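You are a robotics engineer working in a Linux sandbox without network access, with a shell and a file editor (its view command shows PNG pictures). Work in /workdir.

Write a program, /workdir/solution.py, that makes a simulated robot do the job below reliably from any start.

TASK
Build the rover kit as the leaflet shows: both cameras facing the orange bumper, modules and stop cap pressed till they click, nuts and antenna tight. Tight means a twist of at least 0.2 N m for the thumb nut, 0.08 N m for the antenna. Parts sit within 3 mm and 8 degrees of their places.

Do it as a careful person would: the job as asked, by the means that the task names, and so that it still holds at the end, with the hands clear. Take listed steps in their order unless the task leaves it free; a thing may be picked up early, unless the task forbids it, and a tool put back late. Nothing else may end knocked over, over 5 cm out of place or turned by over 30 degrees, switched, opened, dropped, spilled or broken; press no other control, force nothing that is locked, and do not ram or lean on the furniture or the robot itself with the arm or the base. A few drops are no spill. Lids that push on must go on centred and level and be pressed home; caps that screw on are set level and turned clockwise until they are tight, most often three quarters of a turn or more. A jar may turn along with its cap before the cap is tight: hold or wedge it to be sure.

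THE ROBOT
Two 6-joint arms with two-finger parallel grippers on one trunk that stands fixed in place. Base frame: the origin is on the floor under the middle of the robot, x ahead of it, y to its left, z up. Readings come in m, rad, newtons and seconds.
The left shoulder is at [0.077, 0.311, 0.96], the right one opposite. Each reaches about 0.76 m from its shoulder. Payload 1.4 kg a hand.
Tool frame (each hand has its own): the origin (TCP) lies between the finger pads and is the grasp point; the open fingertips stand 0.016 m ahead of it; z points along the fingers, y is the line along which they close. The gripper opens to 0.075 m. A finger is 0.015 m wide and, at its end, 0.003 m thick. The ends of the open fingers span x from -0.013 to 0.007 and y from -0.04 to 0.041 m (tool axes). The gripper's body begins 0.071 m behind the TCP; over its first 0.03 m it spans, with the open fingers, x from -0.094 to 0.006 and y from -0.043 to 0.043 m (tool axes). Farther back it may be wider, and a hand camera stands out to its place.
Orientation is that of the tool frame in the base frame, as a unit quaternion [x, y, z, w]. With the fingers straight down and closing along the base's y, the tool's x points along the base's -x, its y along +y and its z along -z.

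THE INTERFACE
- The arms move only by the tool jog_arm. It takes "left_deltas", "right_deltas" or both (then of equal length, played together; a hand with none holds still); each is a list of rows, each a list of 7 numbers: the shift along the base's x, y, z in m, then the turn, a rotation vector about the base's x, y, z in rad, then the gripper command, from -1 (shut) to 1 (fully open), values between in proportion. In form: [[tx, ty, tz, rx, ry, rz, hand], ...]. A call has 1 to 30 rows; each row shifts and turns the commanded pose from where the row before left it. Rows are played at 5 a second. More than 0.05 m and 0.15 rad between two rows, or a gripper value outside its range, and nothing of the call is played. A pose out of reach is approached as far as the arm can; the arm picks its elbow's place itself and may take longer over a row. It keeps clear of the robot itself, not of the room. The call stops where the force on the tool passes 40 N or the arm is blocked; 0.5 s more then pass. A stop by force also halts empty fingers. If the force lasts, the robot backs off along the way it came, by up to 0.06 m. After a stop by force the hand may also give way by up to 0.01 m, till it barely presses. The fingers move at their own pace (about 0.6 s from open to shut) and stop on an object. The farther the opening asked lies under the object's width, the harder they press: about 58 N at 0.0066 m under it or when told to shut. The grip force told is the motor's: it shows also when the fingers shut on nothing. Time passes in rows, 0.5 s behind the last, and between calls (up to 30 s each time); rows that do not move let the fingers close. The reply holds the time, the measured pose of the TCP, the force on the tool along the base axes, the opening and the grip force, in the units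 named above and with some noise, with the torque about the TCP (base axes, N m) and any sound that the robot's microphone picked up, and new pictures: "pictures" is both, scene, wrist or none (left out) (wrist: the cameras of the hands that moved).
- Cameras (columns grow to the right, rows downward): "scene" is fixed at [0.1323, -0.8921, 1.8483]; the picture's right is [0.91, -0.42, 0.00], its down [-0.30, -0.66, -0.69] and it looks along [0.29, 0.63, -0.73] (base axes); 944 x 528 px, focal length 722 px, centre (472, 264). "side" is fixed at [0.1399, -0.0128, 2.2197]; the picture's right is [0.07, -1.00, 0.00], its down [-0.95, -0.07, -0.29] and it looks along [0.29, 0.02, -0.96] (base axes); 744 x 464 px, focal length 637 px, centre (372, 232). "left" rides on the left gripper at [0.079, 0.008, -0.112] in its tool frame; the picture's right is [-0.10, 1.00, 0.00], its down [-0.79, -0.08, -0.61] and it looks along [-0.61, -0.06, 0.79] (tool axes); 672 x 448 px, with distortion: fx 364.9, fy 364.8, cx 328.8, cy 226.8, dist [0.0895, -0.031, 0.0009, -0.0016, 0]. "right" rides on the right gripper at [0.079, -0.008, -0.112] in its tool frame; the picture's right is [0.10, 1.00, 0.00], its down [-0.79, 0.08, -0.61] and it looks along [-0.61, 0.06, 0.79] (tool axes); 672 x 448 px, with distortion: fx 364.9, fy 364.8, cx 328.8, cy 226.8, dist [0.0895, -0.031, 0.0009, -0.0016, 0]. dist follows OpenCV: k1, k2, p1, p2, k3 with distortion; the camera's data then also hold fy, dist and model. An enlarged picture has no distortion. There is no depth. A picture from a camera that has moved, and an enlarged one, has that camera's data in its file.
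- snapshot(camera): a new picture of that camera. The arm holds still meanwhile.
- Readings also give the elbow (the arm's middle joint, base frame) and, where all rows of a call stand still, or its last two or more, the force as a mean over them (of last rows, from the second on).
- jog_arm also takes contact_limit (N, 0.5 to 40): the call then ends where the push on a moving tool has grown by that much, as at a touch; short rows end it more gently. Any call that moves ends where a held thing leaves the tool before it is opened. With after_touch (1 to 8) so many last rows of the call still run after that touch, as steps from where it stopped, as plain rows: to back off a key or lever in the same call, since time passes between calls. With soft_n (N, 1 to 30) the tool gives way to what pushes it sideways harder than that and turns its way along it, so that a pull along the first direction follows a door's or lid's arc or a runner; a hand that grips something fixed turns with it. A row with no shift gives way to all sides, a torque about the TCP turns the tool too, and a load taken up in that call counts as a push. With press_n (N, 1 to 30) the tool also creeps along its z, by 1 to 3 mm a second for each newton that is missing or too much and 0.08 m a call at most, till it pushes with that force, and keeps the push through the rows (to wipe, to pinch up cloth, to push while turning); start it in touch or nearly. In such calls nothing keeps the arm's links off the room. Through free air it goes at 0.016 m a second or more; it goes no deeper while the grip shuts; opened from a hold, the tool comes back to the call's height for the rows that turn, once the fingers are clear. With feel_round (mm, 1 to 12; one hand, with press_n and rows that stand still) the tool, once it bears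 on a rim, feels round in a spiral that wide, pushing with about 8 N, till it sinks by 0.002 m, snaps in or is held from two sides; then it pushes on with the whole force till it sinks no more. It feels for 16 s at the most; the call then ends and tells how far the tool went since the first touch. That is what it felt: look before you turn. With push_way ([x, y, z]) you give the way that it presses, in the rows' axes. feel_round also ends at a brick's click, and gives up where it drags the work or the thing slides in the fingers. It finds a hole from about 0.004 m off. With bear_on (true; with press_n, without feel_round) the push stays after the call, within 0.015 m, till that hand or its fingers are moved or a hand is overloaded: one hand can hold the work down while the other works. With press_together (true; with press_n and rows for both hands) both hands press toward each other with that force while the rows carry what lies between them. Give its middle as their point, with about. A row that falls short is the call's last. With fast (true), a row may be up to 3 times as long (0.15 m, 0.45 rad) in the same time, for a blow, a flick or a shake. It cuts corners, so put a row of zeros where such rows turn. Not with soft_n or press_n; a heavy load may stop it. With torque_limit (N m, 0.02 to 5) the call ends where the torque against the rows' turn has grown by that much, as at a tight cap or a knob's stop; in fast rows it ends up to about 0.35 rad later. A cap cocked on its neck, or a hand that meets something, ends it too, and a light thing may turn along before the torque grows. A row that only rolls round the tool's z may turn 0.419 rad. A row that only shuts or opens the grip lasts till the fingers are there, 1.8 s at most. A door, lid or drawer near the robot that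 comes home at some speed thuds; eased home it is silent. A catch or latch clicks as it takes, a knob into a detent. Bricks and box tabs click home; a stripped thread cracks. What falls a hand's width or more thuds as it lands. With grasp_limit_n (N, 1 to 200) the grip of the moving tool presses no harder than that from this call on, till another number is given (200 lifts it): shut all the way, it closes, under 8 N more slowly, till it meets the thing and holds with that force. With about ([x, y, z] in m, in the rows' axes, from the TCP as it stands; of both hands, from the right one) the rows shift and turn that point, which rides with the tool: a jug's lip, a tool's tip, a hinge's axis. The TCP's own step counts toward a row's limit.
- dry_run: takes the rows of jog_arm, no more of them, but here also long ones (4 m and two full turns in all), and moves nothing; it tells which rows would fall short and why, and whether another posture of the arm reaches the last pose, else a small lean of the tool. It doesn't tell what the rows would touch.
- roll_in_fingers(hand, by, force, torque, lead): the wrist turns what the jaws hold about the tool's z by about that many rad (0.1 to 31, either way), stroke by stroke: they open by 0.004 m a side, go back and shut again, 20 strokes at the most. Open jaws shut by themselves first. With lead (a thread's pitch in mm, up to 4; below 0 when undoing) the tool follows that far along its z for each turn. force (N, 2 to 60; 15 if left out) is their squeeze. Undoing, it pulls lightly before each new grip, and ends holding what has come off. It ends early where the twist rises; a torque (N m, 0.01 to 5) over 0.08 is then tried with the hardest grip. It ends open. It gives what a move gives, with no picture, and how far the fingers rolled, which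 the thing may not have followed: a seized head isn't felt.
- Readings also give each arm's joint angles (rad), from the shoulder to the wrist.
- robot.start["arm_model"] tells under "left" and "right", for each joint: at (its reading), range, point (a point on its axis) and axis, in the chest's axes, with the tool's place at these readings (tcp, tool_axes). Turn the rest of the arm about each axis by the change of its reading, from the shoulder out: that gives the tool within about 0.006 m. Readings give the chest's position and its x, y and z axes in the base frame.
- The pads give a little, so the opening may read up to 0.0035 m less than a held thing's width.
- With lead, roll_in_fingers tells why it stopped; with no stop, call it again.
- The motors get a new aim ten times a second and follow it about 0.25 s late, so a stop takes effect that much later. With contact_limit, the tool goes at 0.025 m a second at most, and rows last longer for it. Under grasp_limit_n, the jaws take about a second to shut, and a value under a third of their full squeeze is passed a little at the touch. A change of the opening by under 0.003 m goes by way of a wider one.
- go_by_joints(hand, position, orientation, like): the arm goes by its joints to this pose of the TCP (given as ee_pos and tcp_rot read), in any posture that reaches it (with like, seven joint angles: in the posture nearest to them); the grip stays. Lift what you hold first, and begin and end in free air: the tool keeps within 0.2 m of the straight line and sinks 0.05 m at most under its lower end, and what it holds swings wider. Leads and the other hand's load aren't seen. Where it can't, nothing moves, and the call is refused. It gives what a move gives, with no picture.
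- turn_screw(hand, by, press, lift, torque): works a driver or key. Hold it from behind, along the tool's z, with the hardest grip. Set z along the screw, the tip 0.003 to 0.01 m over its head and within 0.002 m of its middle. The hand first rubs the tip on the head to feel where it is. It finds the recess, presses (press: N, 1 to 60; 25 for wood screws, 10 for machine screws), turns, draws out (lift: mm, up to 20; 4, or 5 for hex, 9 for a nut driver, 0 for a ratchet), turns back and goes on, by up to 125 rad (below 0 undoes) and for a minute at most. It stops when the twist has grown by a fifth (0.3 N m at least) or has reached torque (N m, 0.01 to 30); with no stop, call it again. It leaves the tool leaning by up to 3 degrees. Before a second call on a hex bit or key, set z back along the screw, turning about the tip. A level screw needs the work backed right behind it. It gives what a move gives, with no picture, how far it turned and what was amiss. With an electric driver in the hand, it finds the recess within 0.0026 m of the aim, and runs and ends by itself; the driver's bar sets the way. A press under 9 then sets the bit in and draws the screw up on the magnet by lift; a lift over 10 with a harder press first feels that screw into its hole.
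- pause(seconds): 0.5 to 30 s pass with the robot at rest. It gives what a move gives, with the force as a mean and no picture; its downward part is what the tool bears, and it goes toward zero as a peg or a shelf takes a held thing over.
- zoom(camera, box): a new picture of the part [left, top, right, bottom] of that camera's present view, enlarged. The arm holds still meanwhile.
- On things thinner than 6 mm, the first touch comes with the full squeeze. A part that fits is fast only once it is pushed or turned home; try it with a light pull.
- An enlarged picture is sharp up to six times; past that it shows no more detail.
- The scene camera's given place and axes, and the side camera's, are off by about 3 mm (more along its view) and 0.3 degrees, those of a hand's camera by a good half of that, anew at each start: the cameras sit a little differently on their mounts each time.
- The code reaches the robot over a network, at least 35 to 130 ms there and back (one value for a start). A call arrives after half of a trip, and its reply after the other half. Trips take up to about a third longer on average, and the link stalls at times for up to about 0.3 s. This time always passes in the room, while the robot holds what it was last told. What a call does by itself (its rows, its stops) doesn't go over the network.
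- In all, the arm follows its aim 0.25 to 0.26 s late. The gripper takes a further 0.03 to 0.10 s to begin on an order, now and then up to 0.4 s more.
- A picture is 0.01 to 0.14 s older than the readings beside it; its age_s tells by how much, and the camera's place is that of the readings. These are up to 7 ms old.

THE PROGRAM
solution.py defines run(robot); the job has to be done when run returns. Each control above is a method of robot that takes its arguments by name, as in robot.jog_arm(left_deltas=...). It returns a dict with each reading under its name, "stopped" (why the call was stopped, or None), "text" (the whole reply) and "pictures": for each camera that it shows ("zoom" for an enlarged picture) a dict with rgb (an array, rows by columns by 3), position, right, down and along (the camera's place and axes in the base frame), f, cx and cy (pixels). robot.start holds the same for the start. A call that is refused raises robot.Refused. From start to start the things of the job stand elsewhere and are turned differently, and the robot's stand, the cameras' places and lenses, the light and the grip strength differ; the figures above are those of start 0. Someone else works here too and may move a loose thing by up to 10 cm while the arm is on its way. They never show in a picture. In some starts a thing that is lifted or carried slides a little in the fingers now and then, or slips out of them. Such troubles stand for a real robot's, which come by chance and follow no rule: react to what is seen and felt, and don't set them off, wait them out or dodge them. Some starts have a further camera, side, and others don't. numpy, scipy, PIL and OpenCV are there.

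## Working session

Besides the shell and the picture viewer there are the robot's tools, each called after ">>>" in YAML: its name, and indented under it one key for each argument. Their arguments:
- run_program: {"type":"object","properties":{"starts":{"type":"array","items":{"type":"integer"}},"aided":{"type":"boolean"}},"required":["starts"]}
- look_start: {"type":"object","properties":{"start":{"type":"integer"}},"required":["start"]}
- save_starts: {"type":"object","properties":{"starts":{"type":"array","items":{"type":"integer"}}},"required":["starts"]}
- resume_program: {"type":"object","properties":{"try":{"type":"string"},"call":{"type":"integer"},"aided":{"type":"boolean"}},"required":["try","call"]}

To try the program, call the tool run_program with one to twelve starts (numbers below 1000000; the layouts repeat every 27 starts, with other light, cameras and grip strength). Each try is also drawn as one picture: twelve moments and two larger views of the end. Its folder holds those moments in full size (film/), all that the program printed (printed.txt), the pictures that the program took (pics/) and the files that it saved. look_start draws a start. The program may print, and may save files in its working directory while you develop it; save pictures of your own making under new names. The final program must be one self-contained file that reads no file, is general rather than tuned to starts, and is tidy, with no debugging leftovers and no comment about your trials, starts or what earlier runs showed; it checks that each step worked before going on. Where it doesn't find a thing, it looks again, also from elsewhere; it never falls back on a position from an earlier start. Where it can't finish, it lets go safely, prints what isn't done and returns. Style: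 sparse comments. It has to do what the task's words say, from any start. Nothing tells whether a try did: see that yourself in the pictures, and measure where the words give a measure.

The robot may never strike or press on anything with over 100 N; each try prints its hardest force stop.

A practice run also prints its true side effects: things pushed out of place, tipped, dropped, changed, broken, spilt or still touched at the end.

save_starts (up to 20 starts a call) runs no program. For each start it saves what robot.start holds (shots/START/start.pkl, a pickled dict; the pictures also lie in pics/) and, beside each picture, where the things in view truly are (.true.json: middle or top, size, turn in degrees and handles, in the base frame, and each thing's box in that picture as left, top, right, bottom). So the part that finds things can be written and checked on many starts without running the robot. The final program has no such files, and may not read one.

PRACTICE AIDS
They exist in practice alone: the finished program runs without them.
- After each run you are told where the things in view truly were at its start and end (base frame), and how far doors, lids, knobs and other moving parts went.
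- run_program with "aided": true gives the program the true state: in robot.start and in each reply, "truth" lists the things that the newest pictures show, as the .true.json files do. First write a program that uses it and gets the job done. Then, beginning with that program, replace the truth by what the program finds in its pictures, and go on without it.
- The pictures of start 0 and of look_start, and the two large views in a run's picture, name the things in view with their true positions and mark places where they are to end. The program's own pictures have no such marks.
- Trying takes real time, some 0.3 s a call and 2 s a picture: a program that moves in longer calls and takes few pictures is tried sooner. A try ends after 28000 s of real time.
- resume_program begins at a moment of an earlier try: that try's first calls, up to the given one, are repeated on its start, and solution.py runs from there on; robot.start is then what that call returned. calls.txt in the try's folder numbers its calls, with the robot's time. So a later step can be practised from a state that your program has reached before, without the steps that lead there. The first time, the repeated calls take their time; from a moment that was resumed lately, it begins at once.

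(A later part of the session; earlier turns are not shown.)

```bash
cd /workdir; cat src/c_vision.py src/d_arm.py
```

```text
# ---------------------------------------------------------------- pictures and fitting

def camera_pose(pic):
    u, _, vt = np.linalg.svd(np.c_[pic['right'], pic['down'], pic['along']])
    return pose(pic['position'], u @ vt)


class View:
    """An enlarged picture (these have no distortion), and the frame of the camera that took it."""

    def __init__(self, pic, frame, gain=1.0):
        self.frame, self.f, self.rgb = frame, float(pic['f']), pic['rgb']
        self.centre = np.array([pic['cx'], pic['cy']]) - 0.5
        self.size = np.array(self.rgb.shape[1::-1])
        self.image = cv2.GaussianBlur(np.float32(self.rgb * np.float32(gain)), (0, 0), 0.6)
        self.slopes = {}

    def balance(self):
        """The gain that gives the bench its usual colour, or None if too little of it shows."""
        grid = np.stack(np.meshgrid(np.linspace(0.42, 0.8, 40), np.linspace(-0.5, 0.45, 90), [BENCH]), -1).reshape(-1, 3)
        uv, z = self.project(grid)
        uv = uv[self.inside(uv) & (z > 0.05)]
        if len(uv) < 300:
            return None
        rgb = sample(self.image, uv[None])[0]
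        t = tone_of(rgb)
        green = t[:, 1] - (t[:, 0] + t[:, 2]) / 2
        bench = (green > 0.05) & (green < 0.3) & (t.mean(1) > 4.3) & (t[:, 1] - t[:, 0] > -0.06)
        return (np.array(GREEN) / np.median(rgb[bench], 0)).astype(np.float32) if bench.sum() > 150 else None

    def project(self, X):
        c = apply(inv(self.frame.T), X)
        return self.f * c[..., :2] / np.maximum(c[..., 2:], 1e-3) + self.centre, c[..., 2]

    def rays(self, uv):
        return unit(np.c_[(uv - self.centre) / self.f, np.ones(len(uv))]) @ self.frame.T[:3, :3].T

    def inside(self, uv):
        return ((uv > 3) & (uv < self.size - 4)).all(-1)

    def slope(self, blur):
        if blur not in self.slopes:
            soft = cv2.GaussianBlur(tone_of(self.image), (0, 0), blur)
            self.slopes[blur] = [blur * 2.5 * g for g in np.gradient(soft, axis=(1, 0))]
        return self.slopes[blur]


def sample(image, uv):
    uv = uv.astype(np.float32)
    return cv2.remap(image, uv[..., 0], uv[..., 1], cv2.INTER_LINEAR, borderMode=cv2.BORDER_REPLICATE)


def hue_first(d):
    """A difference of tones with its brightness, which shading changes, played down."""
    return d - 0.55 * d.mean(-1, keepdims=True)


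def strength(step, expect):
    """From 0 to 1: how well steps of tone across edges agree with the expected ones."""
    size = np.linalg.norm(step, axis=-1)
    sure = np.clip((np.linalg.norm(expect, axis=-1) - 0.15) / 0.25, 0, 1)
    agree = np.clip(0.3 + (unit(hue_first(step)) * unit(expect)).sum(-1), 0.03, 1)
    return size ** 2 / (size ** 2 + (0.12 + 0.2 * sure) ** 2) * (0.6 * (1 - sure) + sure * agree)


class Edges:
    """The visible edge points of one body in one view."""

    def __init__(self, view, body, scene, gap=4.0):
        self.view, self.body = view, body
        T, eye = body.T, view.frame.T[:3, 3]
        P, W = body.model.outline(apply(inv(T), eye))
        X = apply(T, P)
        uv, z = view.project(X)
        along = view.project(X + MM * W @ T[:3, :3].T)[0] - uv
        scale = view.f * MM / np.maximum(z, 1e-3)
        length = np.linalg.norm(along, axis=1)
        keep = (z > 0.03) & view.inside(uv) & (length > 0.15 * scale)
        share = np.cumsum(np.where(keep, np.minimum(1, 2 * length / gap), 0))
        keep &= np.diff(np.floor(np.r_[0, share + 1e-6])) > 0
        self.points = P[keep]
        if not keep.any():
            return
        uv, scale, along = uv[keep], scale[keep], unit(along[keep])
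        normal = along[:, ::-1] * (-1, 1)
        others = [b for b in scene if b is not body] + [body]
        seen = cast(others, eye, view.rays(uv), 0.25 * MM)[0] > np.linalg.norm(X[keep] - eye, axis=1) - 0.2 * MM
        self.points, uv, self.normal, self.scale = self.points[seen], uv[seen], normal[seen], scale[seen]
        aside = self.normal * np.maximum(1.0, 0.6 * self.scale)[:, None]
        rays = view.rays(np.vstack([uv - aside, uv + aside]))
        _, tone, which = cast(others, eye, rays)
        ground = eye + rays * ((BENCH - eye[2]) / np.minimum(rays[:, 2], -1e-6))[:, None]
        tone[(which < 0) & (ground[:, 0] > 0.4) & (ground[:, 0] < 0.8)] = tone_of(np.array(GREEN))
        n = len(uv)
        self.expect = hue_first(np.nan_to_num(tone[n:] - tone[:n]))
        self.border = which[:n] != which[n:]

    def __len__(self):
        return len(self.points)

    def place(self):
        return self.view.project(apply(self.body.T, self.points))[0]

    def jacobian(self):
        """How the points move in the picture with a twist of the body: n x 2 x 6."""
        T = inv(self.view.frame.T) @ self.body.T
        c = apply(T, self.points)
        a = self.view.f / c[:, 2, None, None] * (T[:2, :3] - (c[:, :2] / c[:, 2:])[:, :, None] * T[2, :3])
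        return np.concatenate([a, np.cross(self.points[:, None], a)], axis=2)

    def measure(self, reach):
        """Notes the likeliest edges within reach pixels across each point."""
        self.start = self.place()
        s = np.arange(-reach - 2, reach + 3.0)
        line = self.start[:, None] + s[:, None] * self.normal[:, None]
        along = (self.normal[:, ::-1] * (1, -1))[:, None]
        rgb = sum(sample(self.view.image, line + k * along) for k in (-1.5, 0, 1.5)) / 3
        tone = tone_of(rgb)
        good = strength(tone[:, 2:] - tone[:, :-2], self.expect[:, None] * 0.999)[:, 1:-1]
        rise = np.linalg.norm(rgb[:, 2:] - rgb[:, :-2], axis=2)
        a, b, c = rise[:, :-2], rise[:, 1:-1], rise[:, 2:]
        good = np.where((b >= a) & (b > c) & self.view.inside(line[:, 2:-2]), good, 0)
        where = s[2:-2] + 0.5 * (a - c) / np.minimum(a - 2 * b + c, -1e-6)
        best = np.argsort(-good, axis=1)[:, :5]
        self.found, self.good = np.take_along_axis(where, best, 1), np.take_along_axis(good, best, 1)

    def match(self, slack):
        """Offsets to the measured edges, how far each is believed, and their noise."""
        noise = np.hypot(0.5, 0.25 * self.scale)
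        d = self.found - ((self.place() - self.start) * self.normal).sum(1)[:, None]
        w = self.good * np.exp(-0.5 * np.minimum(d ** 2 / (noise ** 2 + slack ** 2)[:, None], 60))
        total = w.sum(1)
        return (w * d).sum(1) / (total + 1e-12), total / (total + 0.12), noise

    def evidence(self, slack):
        """Information on the body's pose, capped for the errors that all of its edges share."""
        d, weight, noise = self.match(slack)
        J = (self.jacobian() * self.normal[:, :, None]).sum(1)
        w = 0.3 * weight / (noise ** 2 + 0.3 * slack ** 2)
        H, g = J.T @ (w[:, None] * J), J.T @ (w * d)
        middle = self.points.mean(0)
        sight = apply(inv(self.body.T), self.view.frame.T[:3, 3]) - middle
        size = np.ptp(self.points, axis=0).max() + 5 * MM
        bias = 0.06 * MM + 0.1 * MM / self.scale.mean()
        A = adjoint(pose(middle)) * np.r_[[bias] * 3, [2 * bias / size] * 3]
        depth = np.r_[sight, 0, 0, 0] * 2 * bias / size
        cap = np.linalg.inv(np.eye(6) + H @ (A @ A.T + np.outer(depth, depth)))
        return cap @ H, cap @ g

    def support(self):
        return self.match(0.6)[1]


def search(belief, edges, tries=1200):
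    """Coarse alignment: draws errors in the directions that show most, and keeps to the best."""
    stride = max(1, sum(map(len, edges)) // 250)
    moves = [e.jacobian()[::stride] @ belief.relative(e.body, e.view.frame) for e in edges]
    total = sum(map(len, moves))
    J = np.concatenate(moves).reshape(2 * total, -1) / np.sqrt(total)
    size, ways = np.linalg.eigh(J @ belief.P @ J.T)
    main = np.flatnonzero(size > 1.2 ** 2)[-7:]
    if size[-1] < 2.5 ** 2:
        return np.zeros(len(belief.P))
    basis = belief.P @ J.T @ ways[:, main] / np.sqrt(size[main])
    moves = [m @ basis for m in moves]
    rng = np.random.default_rng(0)
    draws, width = 1.3 * rng.normal(size=(min(tries, 200 * len(main)), len(main))), 1.0
    draws[0] = 0
    for _ in range(5):
        score = -0.002 * (draws ** 2).sum(1)
        for e, m in zip(edges, moves):
            normal = e.normal[::stride]
            reach = width * np.sqrt((m ** 2).sum((1, 2)).mean())
            blur = min((1.5, 2.5, 4.0, 6.0), key=lambda b: abs(b - reach / 5))
            uv = e.place()[::stride] + (draws @ m.reshape(-1, len(main)).T).reshape(len(draws), -1, 2)
            gx, gy = (sample(g, uv) for g in e.view.slope(blur))
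            across = gx * normal[:, :1] + gy * normal[:, 1:]
            skew = np.abs(gx * normal[:, 1:] - gy * normal[:, :1]).sum(-1) / (np.abs(across).sum(-1) + 1e-3)
            score += (strength(across, e.expect[::stride]) / (1 + 4 * skew ** 2) * e.view.inside(uv)).sum(1) / total
        best = draws[np.argsort(-score)[:12]]
        width *= 0.5
        n = 50 * len(main)
        draws = best[rng.integers(0, 12, n)] + rng.normal(size=(n, len(main))) * width * 0.6
        draws[:12] = best
    return basis @ best[0]


def fit(belief, views, bodies, scene, tries=1200):
    """Updates the belief so that the bodies' edges lie on those in the views; returns the edges."""
    def gather():
        return [e for e in (Edges(v, b, scene) for v in views for b in bodies) if len(e) > 5]

    edges = gather()
    if not edges:
        return []
    P, x = belief.P, search(belief, edges, tries)
    belief.nudge(x)
    for span in (8, 4):
        edges = gather() if x.any() else edges
        for e in edges:
            e.measure(span)
        maps = [belief.relative(e.body, e.view.frame) for e in edges]
        for slack in np.geomspace(span / 2.5, 0.4, 5):
            H, g = np.zeros_like(P), np.zeros(len(P))
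            for e, A in zip(edges, maps):
                h, b = e.evidence(slack)
                H += A.T @ h @ A
                g += A.T @ b
            s = np.flatnonzero(np.diag(H))
            K = P[:, s] @ np.linalg.inv(np.eye(len(s)) + H[np.ix_(s, s)] @ P[np.ix_(s, s)])
            step = K @ (g + H @ x)[s] - x
            belief.nudge(step)
            x = x + step
    P = P - K @ H[s] @ P
    belief.P = (P + P.T) / 2
    return edges


def support(edges, body=None):
    """The share of outline points that lie on an edge of the picture, and their number."""
    values = [e.support()[e.border] for e in edges if body is None or e.body is body]
    values = np.concatenate(values) if values else np.zeros(0)
    return (values.mean() if len(values) else 0.0), len(values)


class Camera:
    def __init__(self, name, pic, frame):
        self.name, self.frame, self.f = name, frame, pic['f']
        self.centre, self.size = np.array([pic['cx'], pic['cy']]), np.array(pic['rgb'].shape[1::-1])
        self.dist, self.gain = pic.get('dist', (0, 0)), None

    def box(self, point, size):
        """The part of the picture that shows a ball of this size round a point."""
        c = apply(inv(self.frame.T), point)
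        xy = c[:2] / max(c[2], 0.02)
        r = min(xy @ xy, 1.5)
        half = self.size / 2 / np.clip(self.size[1] * max(c[2], 0.02) / (self.f * size), 1, 6)
        uv = np.clip(self.centre + self.f * xy * (1 + self.dist[0] * r + self.dist[1] * r * r), half, self.size - half)
        return [int(round(x)) for x in (*(uv - half), *(uv + half))]


# ---------------------------------------------------------------- finding things on the bench

ROUND = ('short spacer', 'long spacer', 'nut', 'lidar', 'stop cap', 'antenna')
CELL = 2.5 * MM
PLAN = np.stack(np.meshgrid(np.arange(0.33, 0.88, CELL), np.arange(-0.56, 0.58, CELL), indexing='ij'), -1)

# colour, its tolerance in hue and brightness, the height, length and width (mm; no width: round) of its face, its foot
LOOKS = {
    'base': (BLACK, 0.10, 0.25, 45, 190, None, 0),
    'plywood deck': (WOOD, 0.12, 0.3, 21, 185, None, 16),
    'top deck': (SLATE, 0.07, 0.18, 21, 185, None, 16),
    'rack': (WOOD, 0.14, 0.35, 8, 380, 48, 0),
    'battery': (YELLOW, 0.25, 0.35, 26, 70, 38, 0),
    'computer': (LEAF, 0.16, 0.45, 26, 76, 50, 0),
    'driver': (RED, 0.3, 0.45, 16, 50, 34, 0),
    'stereo camera': (SILVER, 0.045, 0.45, 26, 88, 24, 0),
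    'lidar': (BLUE, 0.22, 0.45, 42, 48, None, 0),
    'stop cap': (RED, 0.3, 0.45, 20, 31, None, 0),
    'nut': (BRASS, 0.25, 0.45, 16, 26, None, 0),
}


def likeness(tone, name):
    colour, hue, light = LOOKS[name][:3]
    d = tone - tone_of(np.array(colour))
    level = d.mean(-1)
    return np.exp(-0.5 * (((d - level[..., None]) ** 2).sum(-1) / hue ** 2 + (level / light) ** 2))


def candidates(views, name, count=4):
    """Places on the bench whose colour and outline suit the thing: (score, pose), best first."""
    height, long, wide, foot = LOOKS[name][3:]
    X = np.dstack([PLAN, np.full(PLAN.shape[:2], BENCH + height * MM)])
    like = np.zeros(PLAN.shape[:2], np.float32)
    for view in views:
        uv, z = view.project(X)
        like = np.where(view.inside(uv) & (z > 0.05), likeness(tone_of(sample(view.image, uv)), name), like)
    n = int((long / 2 + 30) * MM / CELL)
    a, b = np.mgrid[-n:n + 1, -n:n + 1] * CELL / MM
    yaws = np.radians(np.arange(-180, 0, 3 if name == 'rack' else 10) if wide else [-90])
    yaws = yaws[np.abs(yaws + np.pi / 2) < 0.5] if name == 'rack' else yaws
    scores = []
    for yaw in yaws:
        u, v = a * np.cos(yaw) + b * np.sin(yaw), b * np.cos(yaw) - a * np.sin(yaw)
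        out = np.maximum(np.abs(u) - long / 2, np.abs(v) - wide / 2) if wide else np.hypot(u, v) - long / 2
        inner, ring = out < 0, (out > 2) & (out < 22)
        scores.append(cv2.filter2D(like.astype(np.float32), -1, (inner / inner.sum() - ring / ring.sum()).astype(np.float32)))
    best, at = np.max(scores, 0), np.argmax(scores, 0)
    found = []
    for _ in range(count):
        i, j = np.unravel_index(np.argmax(best), best.shape)
        if best[i, j] < 0.1:
            break
        found.append((float(best[i, j]), flat(*PLAN[i, j], BENCH + foot * MM, yaws[at[i, j]])))
        best[np.linalg.norm(PLAN - PLAN[i, j], axis=2) < min(0.75 * long, 60) * MM] = 0
    return found


# ---------------------------------------------------------------- the arms

# With all joints at zero the upper arm stands upright and the fingers point ahead.
JOINT_STEPS = np.array([[0, 0, 0], [0.02, 0, 0], [0, 0, 0.264], [0.245, 0, 0.06], [0.0739, 0, 0], [0, 0, 0]])
JOINT_AXES = np.array([[0, 0, 1], [0, 1, 0], [0, 1, 0], [0, 1, 0], [0, 0, 1], [1, 0, 0]], float)
AHEAD = np.array([[0, 0, 1], [0, 1, 0], [-1, 0, 0]], float)
WRIST = np.array([-0.044, 0, -0.1664])
LOWEST = np.array([-1.6, -1.535, -1.25, -1.535, -1.535, -2.059])
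HIGHEST = np.array([1.6, 2.059, 1.483, 1.535, 1.535, 2.059])
STIFFNESS = np.array([80, 80, 80, 10, 10, 10.0])
FRICTION = np.array([2.0, 7.2, 4.5, 4.4, 3.2, 3.0]) * 1e-3
FLEX = np.array([0, 1.0, 0.5, 4.5, 8.5, 0]) * 1e-3
PLAY = 2.1e-3
OPEN = 0.075
MOST_OFF = spread(8, 12, 1.5, 1.5)
LIMBS = (Model().box(0, 0, 80, 90, -40, 305, FINGER, ''),
         Model().hull([(x, y, z + h) for x, z in ((-40, 20), (275, 60)) for y in (-35, 35) for h in (-35, 35)], FINGER),
         Model().box(38, 0, 135, 70, -30, 75, FINGER, ''))


def aim(heading, tilt, roll=0.0):
    """Tool orientation: fingers tilted from straight down toward a heading, then rolled."""
    return turn((0, 0, heading)) @ turn((0, np.pi / 2 - tilt, 0)) @ AHEAD @ turn((0, 0, roll))


def links(q):
    """The frame of each link at its joint, from the arm's root."""
    T, frames = np.eye(4), []
    for step, axis, angle in zip(JOINT_STEPS, JOINT_AXES, q):
        T = T @ pose(step, turn(axis * angle))
        frames.append(T)
    return np.array(frames)


def forward(q):
    """The tool's pose, and each joint's point and axis."""
    frames = links(q)
    return frames[-1] @ pose(-AHEAD @ WRIST, AHEAD), frames[:, :3, 3], np.einsum('nij,nj->ni', frames[:, :3, :3], JOINT_AXES)


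def jacobian(q):
    T, points, axes = forward(q)
    return np.vstack([np.cross(axes, T[:3, 3] - points).T, axes.T])


def inverse(T):
    """Joint angles with the elbow up, and the least room that any joint has left (below 0: out of reach)."""
    w = apply(T, WRIST)
    heading = np.arctan2(w[1], w[0])
    R = turn((0, 0, -heading)) @ T[:3, :3] @ AHEAD.T
    pitch, side = np.arctan2(-R[2, 0], R[0, 0]), np.arcsin(np.clip(R[1, 0], -1, 1))
    pitch += 2 * np.pi * (pitch < -np.pi / 2)
    r, z = np.hypot(w[0], w[1]) - 0.02 - 0.0739 * np.cos(pitch), w[2] + 0.0739 * np.sin(pitch)
    upper, fore = 0.264, np.hypot(0.245, 0.06)
    c = (r * r + z * z - upper ** 2 - fore ** 2) / (2 * upper * fore)
    bend = np.arccos(np.clip(c, -1, 1))
    shoulder = np.arctan2(r, z) - np.arctan2(fore * np.sin(bend), upper + fore * np.cos(bend))
    elbow = bend - np.arctan2(0.245, 0.06)
    q = np.array([heading, shoulder, elbow, pitch - shoulder - elbow, side, np.arctan2(-R[1, 2], R[1, 1])])
    return q, min((q - LOWEST).min(), (HIGHEST - q).min()) - 5 * max(c - 1, 0)


def sag(q):
    T, points, axes = forward(q)
    return FLEX * (np.cross(apply(T, (-0.035, 0, -0.1)) - points, -7.85 * UP) * axes).sum(1)


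def gap(A, B):
    """The shift and the rotation vector, in base axes, that lead from one pose to another."""
    return np.r_[B[:3, 3] - A[:3, 3], rotvec(B[:3, :3] @ A[:3, :3].T)]


def displaced(T, d):
    return pose(T[:3, 3] + d[:3], turn(d[3:]) @ T[:3, :3])


def steps(A, B, step, angle=0.12):
    d = gap(A, B)
    n = int(max(1, np.ceil(np.linalg.norm(d[:3]) / step), np.ceil(np.linalg.norm(d[3:]) / angle)))
    return [between(A, B, (i + 1) / n) for i in range(n)]


class Flange(Frame):
    """The tool's place by the joints; its errors are the joints' offsets."""

    def __init__(self, root):
        super().__init__(parent=root)
        self.offsets = np.zeros(6)

    def bend(self, angles):
        self.angles = angles
        self.local = forward(angles + self.offsets)[0]
        self.gain = adjoint(pose(R=self.local[:3, :3].T)) @ jacobian(angles + self.offsets)

    def nudge(self, d):
        self.offsets = self.offsets + d
        self.bend(self.angles)


class Hand:
    def __init__(self, side, start, belief):
        self.side, self.belief, self.sign = side, belief, 1 if side == 'left' else -1
        self.origin = pose(np.array(start['chest position']) + (0.06, 0.3 * self.sign, 0))
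        self.root = Frame(self.origin.copy())
        self.flange = Flange(self.root)
        self.tool = Body('gripper', None, parent=self.flange)
        self.q, self.play, self.held = None, 0.0, None
        self.note(start)
        self.mount = inv(self.origin @ forward(self.q)[0]) @ camera_pose(start['pictures'][side])
        self.camera = Frame(self.mount.copy(), self.tool)
        self.grip = OPEN
        self.stopped()
        belief.loosen(self.root, np.array([4, 4, 1.5, 4, 10, 3]) * 1e-3)
        belief.loosen(self.flange, np.array([8, 8, 12, 25, 20, 80]) * 1e-3)
        belief.loosen(self.camera, spread(1.5, 1.5, 0.18, 0.18))
        belief.loosen(self.tool, spread(0.4, 0.4, 0.12, 0.12))

    @property
    def T(self):
        return self.tool.T

    def note(self, reply):
        """Takes in the readings; the pose refines the coarser joint angles."""
        def read(name):
            return np.array(reply[f'{self.side}_{name}'])

        q = read('joint angles')[[0, 1, 3, 4, 5, 6]] - (0, 0, np.pi / 2, 0, np.pi / 2, 0)
        q *= (-self.sign, 1, 1, 1, self.sign, -self.sign)
        weight = np.array([5, 5, 5, 0.4, 0.4, 0.4])
        J = weight[:, None] * jacobian(q)
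        d = gap(self.origin @ forward(q)[0], pose(read('ee_pos'), Rotation.from_quat(read('tcp_rot')).as_matrix()))
        self.moved(q + np.linalg.solve(J.T @ J + np.eye(6), J.T @ (weight * d)))
        self.width = float(read('grip_width'))
        self.tool.model = gripper_model(round(self.width, 3))

    def moved(self, q):
        if self.q is not None:
            self.play = np.clip(self.play - (q - self.q)[0], -PLAY, PLAY)
            way = np.abs(q - self.q).max()
            if way > 0.003:
                keep = np.exp(-way / 0.6)
                self.tool.local = twist(keep * untwist(self.tool.local))
                self.belief.loosen(self.tool, np.sqrt(1 - keep ** 2) * spread(0.5, 0.5, 0.12, 0.12), keep)
                self.belief.loosen(self.tool, np.r_[np.zeros(5), 0.3 * PLAY], axes=self.origin)
        self.q = q
        self.flange.bend(q + sag(q) + (self.play, 0, 0, 0, 0, 0))

    def joints(self, T):
        """The joint angles that truly put the tool there, and the room left to their limits."""
        q = inverse(inv(self.root.T) @ T @ inv(self.tool.local))
        angles = q[0] - self.flange.offsets
        return angles - sag(angles), q[1] - np.abs(self.flange.offsets[1:5]).max()

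    def shape(self, T=None, width=None):
        """The arm and what it holds as solids: as it stands, or with the tool at T."""
        q = self.q if T is None else self.joints(T)[0]
        T = self.T if T is None else T
        bodies = [Body('gripper', gripper_model(round(self.width if width is None else width, 3)), T)]
        bodies += [Body('limb', m, self.origin @ frame) for m, frame in zip(LIMBS, links(q)[1:])]
        return bodies + ([Body(self.held.name, self.held.model, T @ self.held.local)] if self.held else [])

    def orders(self, path, push=None):
        """Poses to command along a path, ahead of it by friction, by play and by what loads (force, torque) bend."""
        last, play, orders = self.q + (self.play, 0, 0, 0, 0, 0), self.play, []
        for T, load in zip(path, np.broadcast_to(0.0 if push is None else push, (len(path), 6))):
            q = self.joints(T)[0]
            if self.held:
                weight = 9.81 * MASS[self.held.name] * UP
                load = load + np.r_[weight, np.cross(apply(T @ self.held.local, self.held.model.middle) - T[:3, 3], weight)]
            self.lead = np.clip(self.lead + (q - last) / 0.001, -1, 1)
            play = np.clip(play - (q - last)[0] * PLAY / 0.001, -PLAY, PLAY)
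            self.aimed, last = q - (play, 0, 0, 0, 0, 0), q
            orders.append(displaced(forward(self.aimed + self.lead * FRICTION + jacobian(q).T @ load / STIFFNESS)[0], -self.offset))
        return orders

    def rows(self, orders):
        rows = []
        for order in orders:
            d = gap(self.order, order)
            n = int(max(1, np.ceil(np.linalg.norm(d[:3]) / 0.0495), np.ceil(np.linalg.norm(d[3:]) / 0.148)))
            rows += [[*map(float, d / n), float(np.clip(2 * self.grip / OPEN - 1, -1, 1))]] * n
            self.order = order
        return rows

    def learn(self):
        """After a move through free air: how far the tool comes to rest off its orders."""
        miss = gap(forward(self.aimed)[0], forward(self.q)[0])
        self.offset = np.clip(self.offset + 0.45 * miss, -MOST_OFF, MOST_OFF)

    def stopped(self):
        self.order, self.offset, self.lead = forward(self.q)[0], np.zeros(6), np.zeros(6)
```

```bash
cd /workdir; cat src/e_rig.py src/f_grips.py
```

```text
# ---------------------------------------------------------------- looking and moving

class Failed(Exception):
    pass


TABLE = Body('bench', Model().box(700, 0, 630, 2400, 680, 740, None, ''))
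SURROUNDINGS = Body('surroundings', Model().box(620, -740, 470, 600, 740, 785, None, '').box(960, 0, 260, 2400, 740, 1050, None, '')
                    .box(620, 800, 470, 480, 740, 800, None, ''))


class Rig:
    def __init__(self, robot):
        self.robot, self.belief, self.parts = robot, Belief(), []
        start = robot.start
        self.hands = [Hand(side, start, self.belief) for side in ('left', 'right')]
        self.left, self.right = self.hands
        self.cameras = {h.side: Camera(h.side, start['pictures'][h.side], h.camera) for h in self.hands}
        for name in ('scene', 'side'):
            if name in start['pictures']:
                frame = Frame(camera_pose(start['pictures'][name]))
                self.belief.loosen(frame, spread(3, 5, 0.3, 0.3))
                self.cameras[name] = Camera(name, start['pictures'][name], frame)
        self.heard = ''

    def other(self, hand):
        return self.right if hand is self.left else self.left

    def scene(self):
        return self.parts + [b for h in self.hands for b in [h.tool] + h.shape()[1:4]]

    def obstacles(self, hand, ignore=()):
        return [b for b in self.parts + [TABLE, SURROUNDINGS] if b is not hand.held and b not in ignore]

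    def picture(self, name, point, size):
        camera = self.cameras[name]
        pic = self.robot.zoom(camera=name, box=camera.box(point, size))['pictures']['zoom']
        for hand in self.hands:
            if hand.side == name:
                hand.moved(inverse(inv(hand.origin) @ camera_pose(pic) @ inv(hand.mount))[0])
        if camera.gain is None:
            camera.gain = View(pic, camera.frame).balance()
        return View(pic, camera.frame, 1.0 if camera.gain is None else camera.gain)

    def look(self, names, point, size, bodies=None):
        views = [self.picture(name, point, size) for name in names]
        return fit(self.belief, views, self.parts if bodies is None else bodies, self.scene())

    def call(self, name, **arguments):
        reply = getattr(self.robot, name)(**arguments)
        for hand in self.hands:
            hand.note(reply)
        self.reply = reply
        self.heard += ' '.join(line for line in reply['text'].splitlines() if line.startswith('heard'))
        return reply

    def play(self, orders, **options):
        """Sends orders ({hand: list}); gives False if the robot stopped on the way."""
        rows = {hand: hand.rows(o) for hand, o in orders.items()}
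        n = max(map(len, rows.values()))
        for r in rows.values():
            r += [[0.0] * 6 + r[-1][6:]] * (n - len(r))
        for i in range(0, n, 30):
            if self.call('jog_arm', **{f'{h.side}_deltas': r[i:i + 30] for h, r in rows.items()}, **options)['stopped']:
                for hand in rows:
                    hand.stopped()
                return False
        return True

    def follow(self, hand, path, push=None, **options):
        done = self.play({hand: hand.orders(path, push)}, **options)
        if done and push is None:
            hand.learn()
        return done

    def move(self, hand, goal, step=0.02):
        return self.follow(hand, steps(hand.T, goal, step))

    def settle(self, hand, goal, within=0.6 * MM, tries=4):
        for _ in range(tries):
            d = gap(hand.T, goal)
            if np.linalg.norm(d[:3] * (1, 1, 0.5)) < within and np.linalg.norm(d[3:]) < 12 * within:
                break
            self.move(hand, goal)

    def grip(self, hand, width, force=200):
        hand.grip = width
        return self.play({hand: [hand.order]}, grasp_limit_n=force)

    def room(self, hand, T, width=None, ignore=(), most=0.02):
        shape = hand.shape(T, width)
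        return clearance(shape[:1] + shape[2:], self.obstacles(hand, ignore), most)

    def apart(self, hand, T):
        return clearance(hand.shape(T), self.other(hand).shape(), 0.05)

    def route(self, hand, goal, width, margin):
        """Waypoints from where the hand stands to a pose, clear of everything; None if there is no way."""
        start, others = hand.T, self.other(hand).shape()
        ends = [(T[:3, 3], self.room(hand, T, width), self.apart(hand, T)) for T in (start, goal)]

        def free(T):
            slack = [0.2 * max(0, np.linalg.norm(T[:3, 3] - end[0]) - 0.02) for end in ends]
            room, apart = (min(k * margin, *(end[k] + s for end, s in zip(ends, slack))) - MM for k in (1, 2))
            return (hand.joints(T)[1] > 0.03 and self.room(hand, T, width, most=room) >= room
                    and clearance(hand.shape(T), others, apart) >= apart)

        def clear(A, B):
            path = steps(A, B, 0.012, 0.08)
            return all(free(T) for k in (0, 4, 2, 6, 1, 5, 3, 7) for T in path[::-1][k::8])

        nodes = []
        for T in (start, goal):
            back = -turn(heading_of(T) * UP)[:, 0]
            nodes += [shifted(T, up * UP + away * back) for up in (0, 0.025, 0.05, 0.09, 0.14, 0.2) for away in (0, 0.04, 0.09, 0.16) if up or away]
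        for heading in np.radians([-30, -5, 20]) * hand.sign:
            for far, high in ((0.33, 0.0), (0.45, 0.05), (0.5, 0.12)):
                nodes.append(pose(apply(hand.origin, (far * np.cos(heading), far * np.sin(heading), high)), aim(heading, 2 * far - 0.1)))
        nodes = [start, goal] + [T for T in nodes if hand.joints(T)[1] > 0.1]
        places, ways = np.array([T[:3, 3] for T in nodes]), np.array([T[:3, :3].ravel() for T in nodes])
        cost = cdist(places, places) + 0.05 * cdist(ways, ways) + 0.03
        good = {0, 1}
        for _ in range(400):
            before = dijkstra(cost, indices=1, return_predecessors=True)[1]
            if before[0] < 0:
                return None
            chain = [0]
            while chain[-1] != 1:
                chain.append(before[chain[-1]])
            for item in chain + list(zip(chain, chain[1:])):
                if item not in good:
                    if not (clear(nodes[item[0]], nodes[item[1]]) if isinstance(item, tuple) else free(nodes[item])):
                        cost[item] = cost.T[item] = np.inf
                        break
                    good.add(item)
            else:
                return [nodes[i] for i in chain]

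    def travel(self, hand, goal, width=None):
        width = hand.width if width is None else width
        for margin in (0.018, 0.010, 0.005):
            route = self.route(hand, goal, max(width, hand.width), margin)
            if route:
                break
        else:
            raise Failed('no clear way for the arm')
        if hand.held is None:
            hand.grip = width
        path = []
        for A, B in zip(route, route[1:]):
            n = len(steps(A, B, 1.8 * margin, 0.1)) + 1
            s = (np.arange(n) + 1) / n
            path += [between(A, B, k) for k in 0.55 * s + 0.45 * (1 - np.cos(np.pi * s)) / 2]
        if not self.follow(hand, path):
            raise Failed('the arm was stopped')

    def viewpoint(self, hand, point, distance, heading, elevation):
        """The tool pose at which the hand's camera sees a point, just clear of the fingertips."""
        R = aim(heading, np.pi / 2 - elevation - 24 * DEG)
        sight = turn((0, 0, heading)) @ (np.cos(elevation), 0, -np.sin(elevation))
        return pose(point - distance * sight - R @ hand.mount[:3, 3], R)

    def bearing(self, hand, point):
        return np.arctan2(point[1] - hand.origin[1, 3], point[0] - hand.origin[0, 3])


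# ---------------------------------------------------------------- grips and seats

TIP = np.array([7, 0, 16]) * MM
TILTS = np.radians([44, 48, 40, 52, 36, 55, 32, 58, 28, 62, 24, 66])

# where the fingertips go on each part (x, y, z in mm), its width there, and the tool's heading on it
GRIPS = {
    'battery': [((0, 0, 13), 70, 90)],
    'driver': [((0, 0, 3), 50, 90)],
    'short spacer': [((0, 0, 18), 18, 90)],
    'long spacer': [((0, 0, 26), 18, 90)],
    'plywood deck': [((x, 4, 8), 3, 90) for x in (-40.5, 40.5)],
    'stereo camera': [((x, 0, 6), 24, h) for x in (0, -15, 15) for h in (0, 180)],
    'computer': [((x, 0, 14.5), 50, h) for x in (0, -15, 15) for h in (0, 180)],
    'top deck': [((0, -40, 7), 28, h) for h in (90, 70, 110, 50, 130)],
    'nut': [((0, 0, 3.5), 26, 90)],
    'lidar': [((0, 0, 5), 54, 90)],
    'stop cap': [((0, 0, 8), 30, 90)],
    'mast': [((0, 0, 85), 40, 90), ((0, 0, 85), 22, 0), ((0, 0, 85), 22, 180)],
    'antenna': [((0, 0, 12), 16, 90)],
}

# the part that carries it, its places there (mm), and how far above them it begins to go on
SEATS = {
    'driver': ('base', [(0, 30, 50)], 6.5),
    'battery': ('base', [(0, -35, 50)], 8.5),
    'short spacer': ('base', [(x, y, 50) for x, y in POSTS], 110),
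    'plywood deck': ('base', [(0, 0, 86)], 74),
    'stereo camera': ('plywood deck', [(0, -63.8, 5)], 7),
    'computer': ('plywood deck', [(0, 20, 5)], 12),
    'long spacer': ('base', [(x, y, 91) for x, y in POSTS], 69),
    'top deck': ('base', [(0, 0, 141)], 19),
    'nut': ('base', [(x, y, 146) for x, y in POSTS], 14),
    'stop cap': ('top deck', [(0, 26, 5)], 7.3),
    'lidar': ('top deck', [(0, -40, 5)], 11),
    'antenna': ('top deck', [(46, 40, 5)], 11),
    'mast': ('top deck', [(-46, 40, 5)], 17.7),
}


def hold_for(point, heading, tilt):
    """A part's pose in the tool's frame, with the fingertips just past a point of it."""
    R = aim(heading, tilt)
    return inv(pose((np.array(point) + 3 * np.array([np.cos(heading), np.sin(heading), 0])) * MM - R @ TIP, R))


def heading_of(T):
    return np.arctan2(-T[0, 1], T[1, 1])


def opening(width):
    return min(OPEN, width + (14 if width > 5 * MM else 10) * MM)


class Planner(Rig):
    def ease(self, hand, T, width, part, enough=0.0):
        """Up to 1: how much room the joints, the fingertips and the rest of the arm have there."""
        ease = min(1.0, hand.joints(T)[1] / 0.35)
        others = self.obstacles(hand, [part])
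        for tips, room in ((False, 9 * MM), (True, 2.4 * MM)):
            if ease > enough:
                ease = min(ease, clearance([Body('gripper', gripper_model(round(width, 3), tips), T)], others, room) / room)
        return ease

    def stance(self, hand, part, hold, T, rise, width, enough=0.0):
        """The easiest tool pose at which the held part stands at T, and can rise from there."""
        poses = [T @ inv(hold)]
        if part.name in ROUND:
            swing = self.bearing(hand, T[:3, 3]) - heading_of(poses[0])
            poses = [swung(poses[0], T[:3, 3], (swing + a * DEG) * UP) for a in (0, 12, -12, 24, -24, 36, -36, 50, -50, 65, -65)]
        best = enough, None
        for G in poses:
            ease = 1.0
            for z in (rise, 0, rise / 2):
                ease = min(ease, self.ease(hand, shifted(G, z * UP), width, part, best[0])) if ease > best[0] else ease
            if ease > best[0] + 0.02 * (best[1] is not None):
                best = ease, G
            if best[0] > 0.97:
                break
        return best

    def plan(self, part, goal, rise, hands=None):
        """The best way to carry a part there: ease, hand, the tool's pose at the part, and the width gripped."""
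        best = 0.1, None, None, None
        for tilt in TILTS:
            awkward = 0.6 * abs(tilt - TILTS[0])
            for hand in hands or self.hands:
                for point, width, heading in GRIPS[part.name]:
                    hold, wide, enough = hold_for(point, heading * DEG, tilt), opening(width * MM), best[0] + awkward + 0.02
                    if enough > 1 or clearance([Body('gripper', gripper_model(round(wide, 3)), inv(hold))], [Body('', part.model)]) < MM:
                        continue
                    there, G = self.stance(hand, part, hold, goal, rise, min(wide, (width + 3) * MM), enough)
                    if G is not None:
                        here, G = self.stance(hand, part, hold, part.T, 0.025, wide, enough)
                    if G is not None:
                        best = min(here, there) - awkward, hand, G, width * MM
        return best

    def vantage(self, hand, part, poses):
        """A pose from which this hand sees a part well while the other takes it through these tool poses."""
        worker = self.other(hand)
        busy = [b for T in poses for b in worker.shape(T)]
        T = poses[-1] @ inv(worker.T) @ part.T if worker.held is part else part.T
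        marks = apply(T, part.model.points[::max(1, len(part.model.points) // 60)])
        point = apply(T, (0, 0, 0.005))
        screens = [b for b in self.parts if b is not part] + worker.shape(poses[-1])[:4]
        across = unit(point - (poses[-1] @ worker.mount)[:3, 3])
        options = [hand.T] + [self.viewpoint(hand, point, distance, self.bearing(hand, point) - hand.sign * swing * DEG, rise * DEG)
                              for distance in (0.3, 0.38, 0.46) for swing in (-15, 0, 15, 30, 45, 60) for rise in (14, 25, 38)]
        scored = []
        for V in options:
            eye = V @ hand.mount
            sight = apply(inv(eye), point)
            if hand.joints(V)[1] > 0.15 and np.abs(sight[:2]).max() < 0.35 * sight[2]:
                depth = cast(screens + hand.shape(V)[:1], eye[:3, 3], unit(marks - eye[:3, 3]))[0]
                seen = np.mean(depth > np.linalg.norm(marks - eye[:3, 3], axis=1) - MM)
                angle = np.linalg.norm(np.cross(across, unit(point - eye[:3, 3])))
                scored.append((seen * angle / sight[2] ** 0.3 * (1.15 if V is options[0] else 1), V))
        for _, V in sorted(scored, key=lambda s: -s[0]):
            if self.room(hand, V) > 0.018 and clearance(hand.shape(V), busy, 0.05) > 0.04:
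                return V
        return self.rest(hand)

    def rest(self, hand):
        return pose(hand.origin[:3, 3] + (0.3, 0.06 * hand.sign, 0.0), aim(0.2 * hand.sign, 30 * DEG))
```

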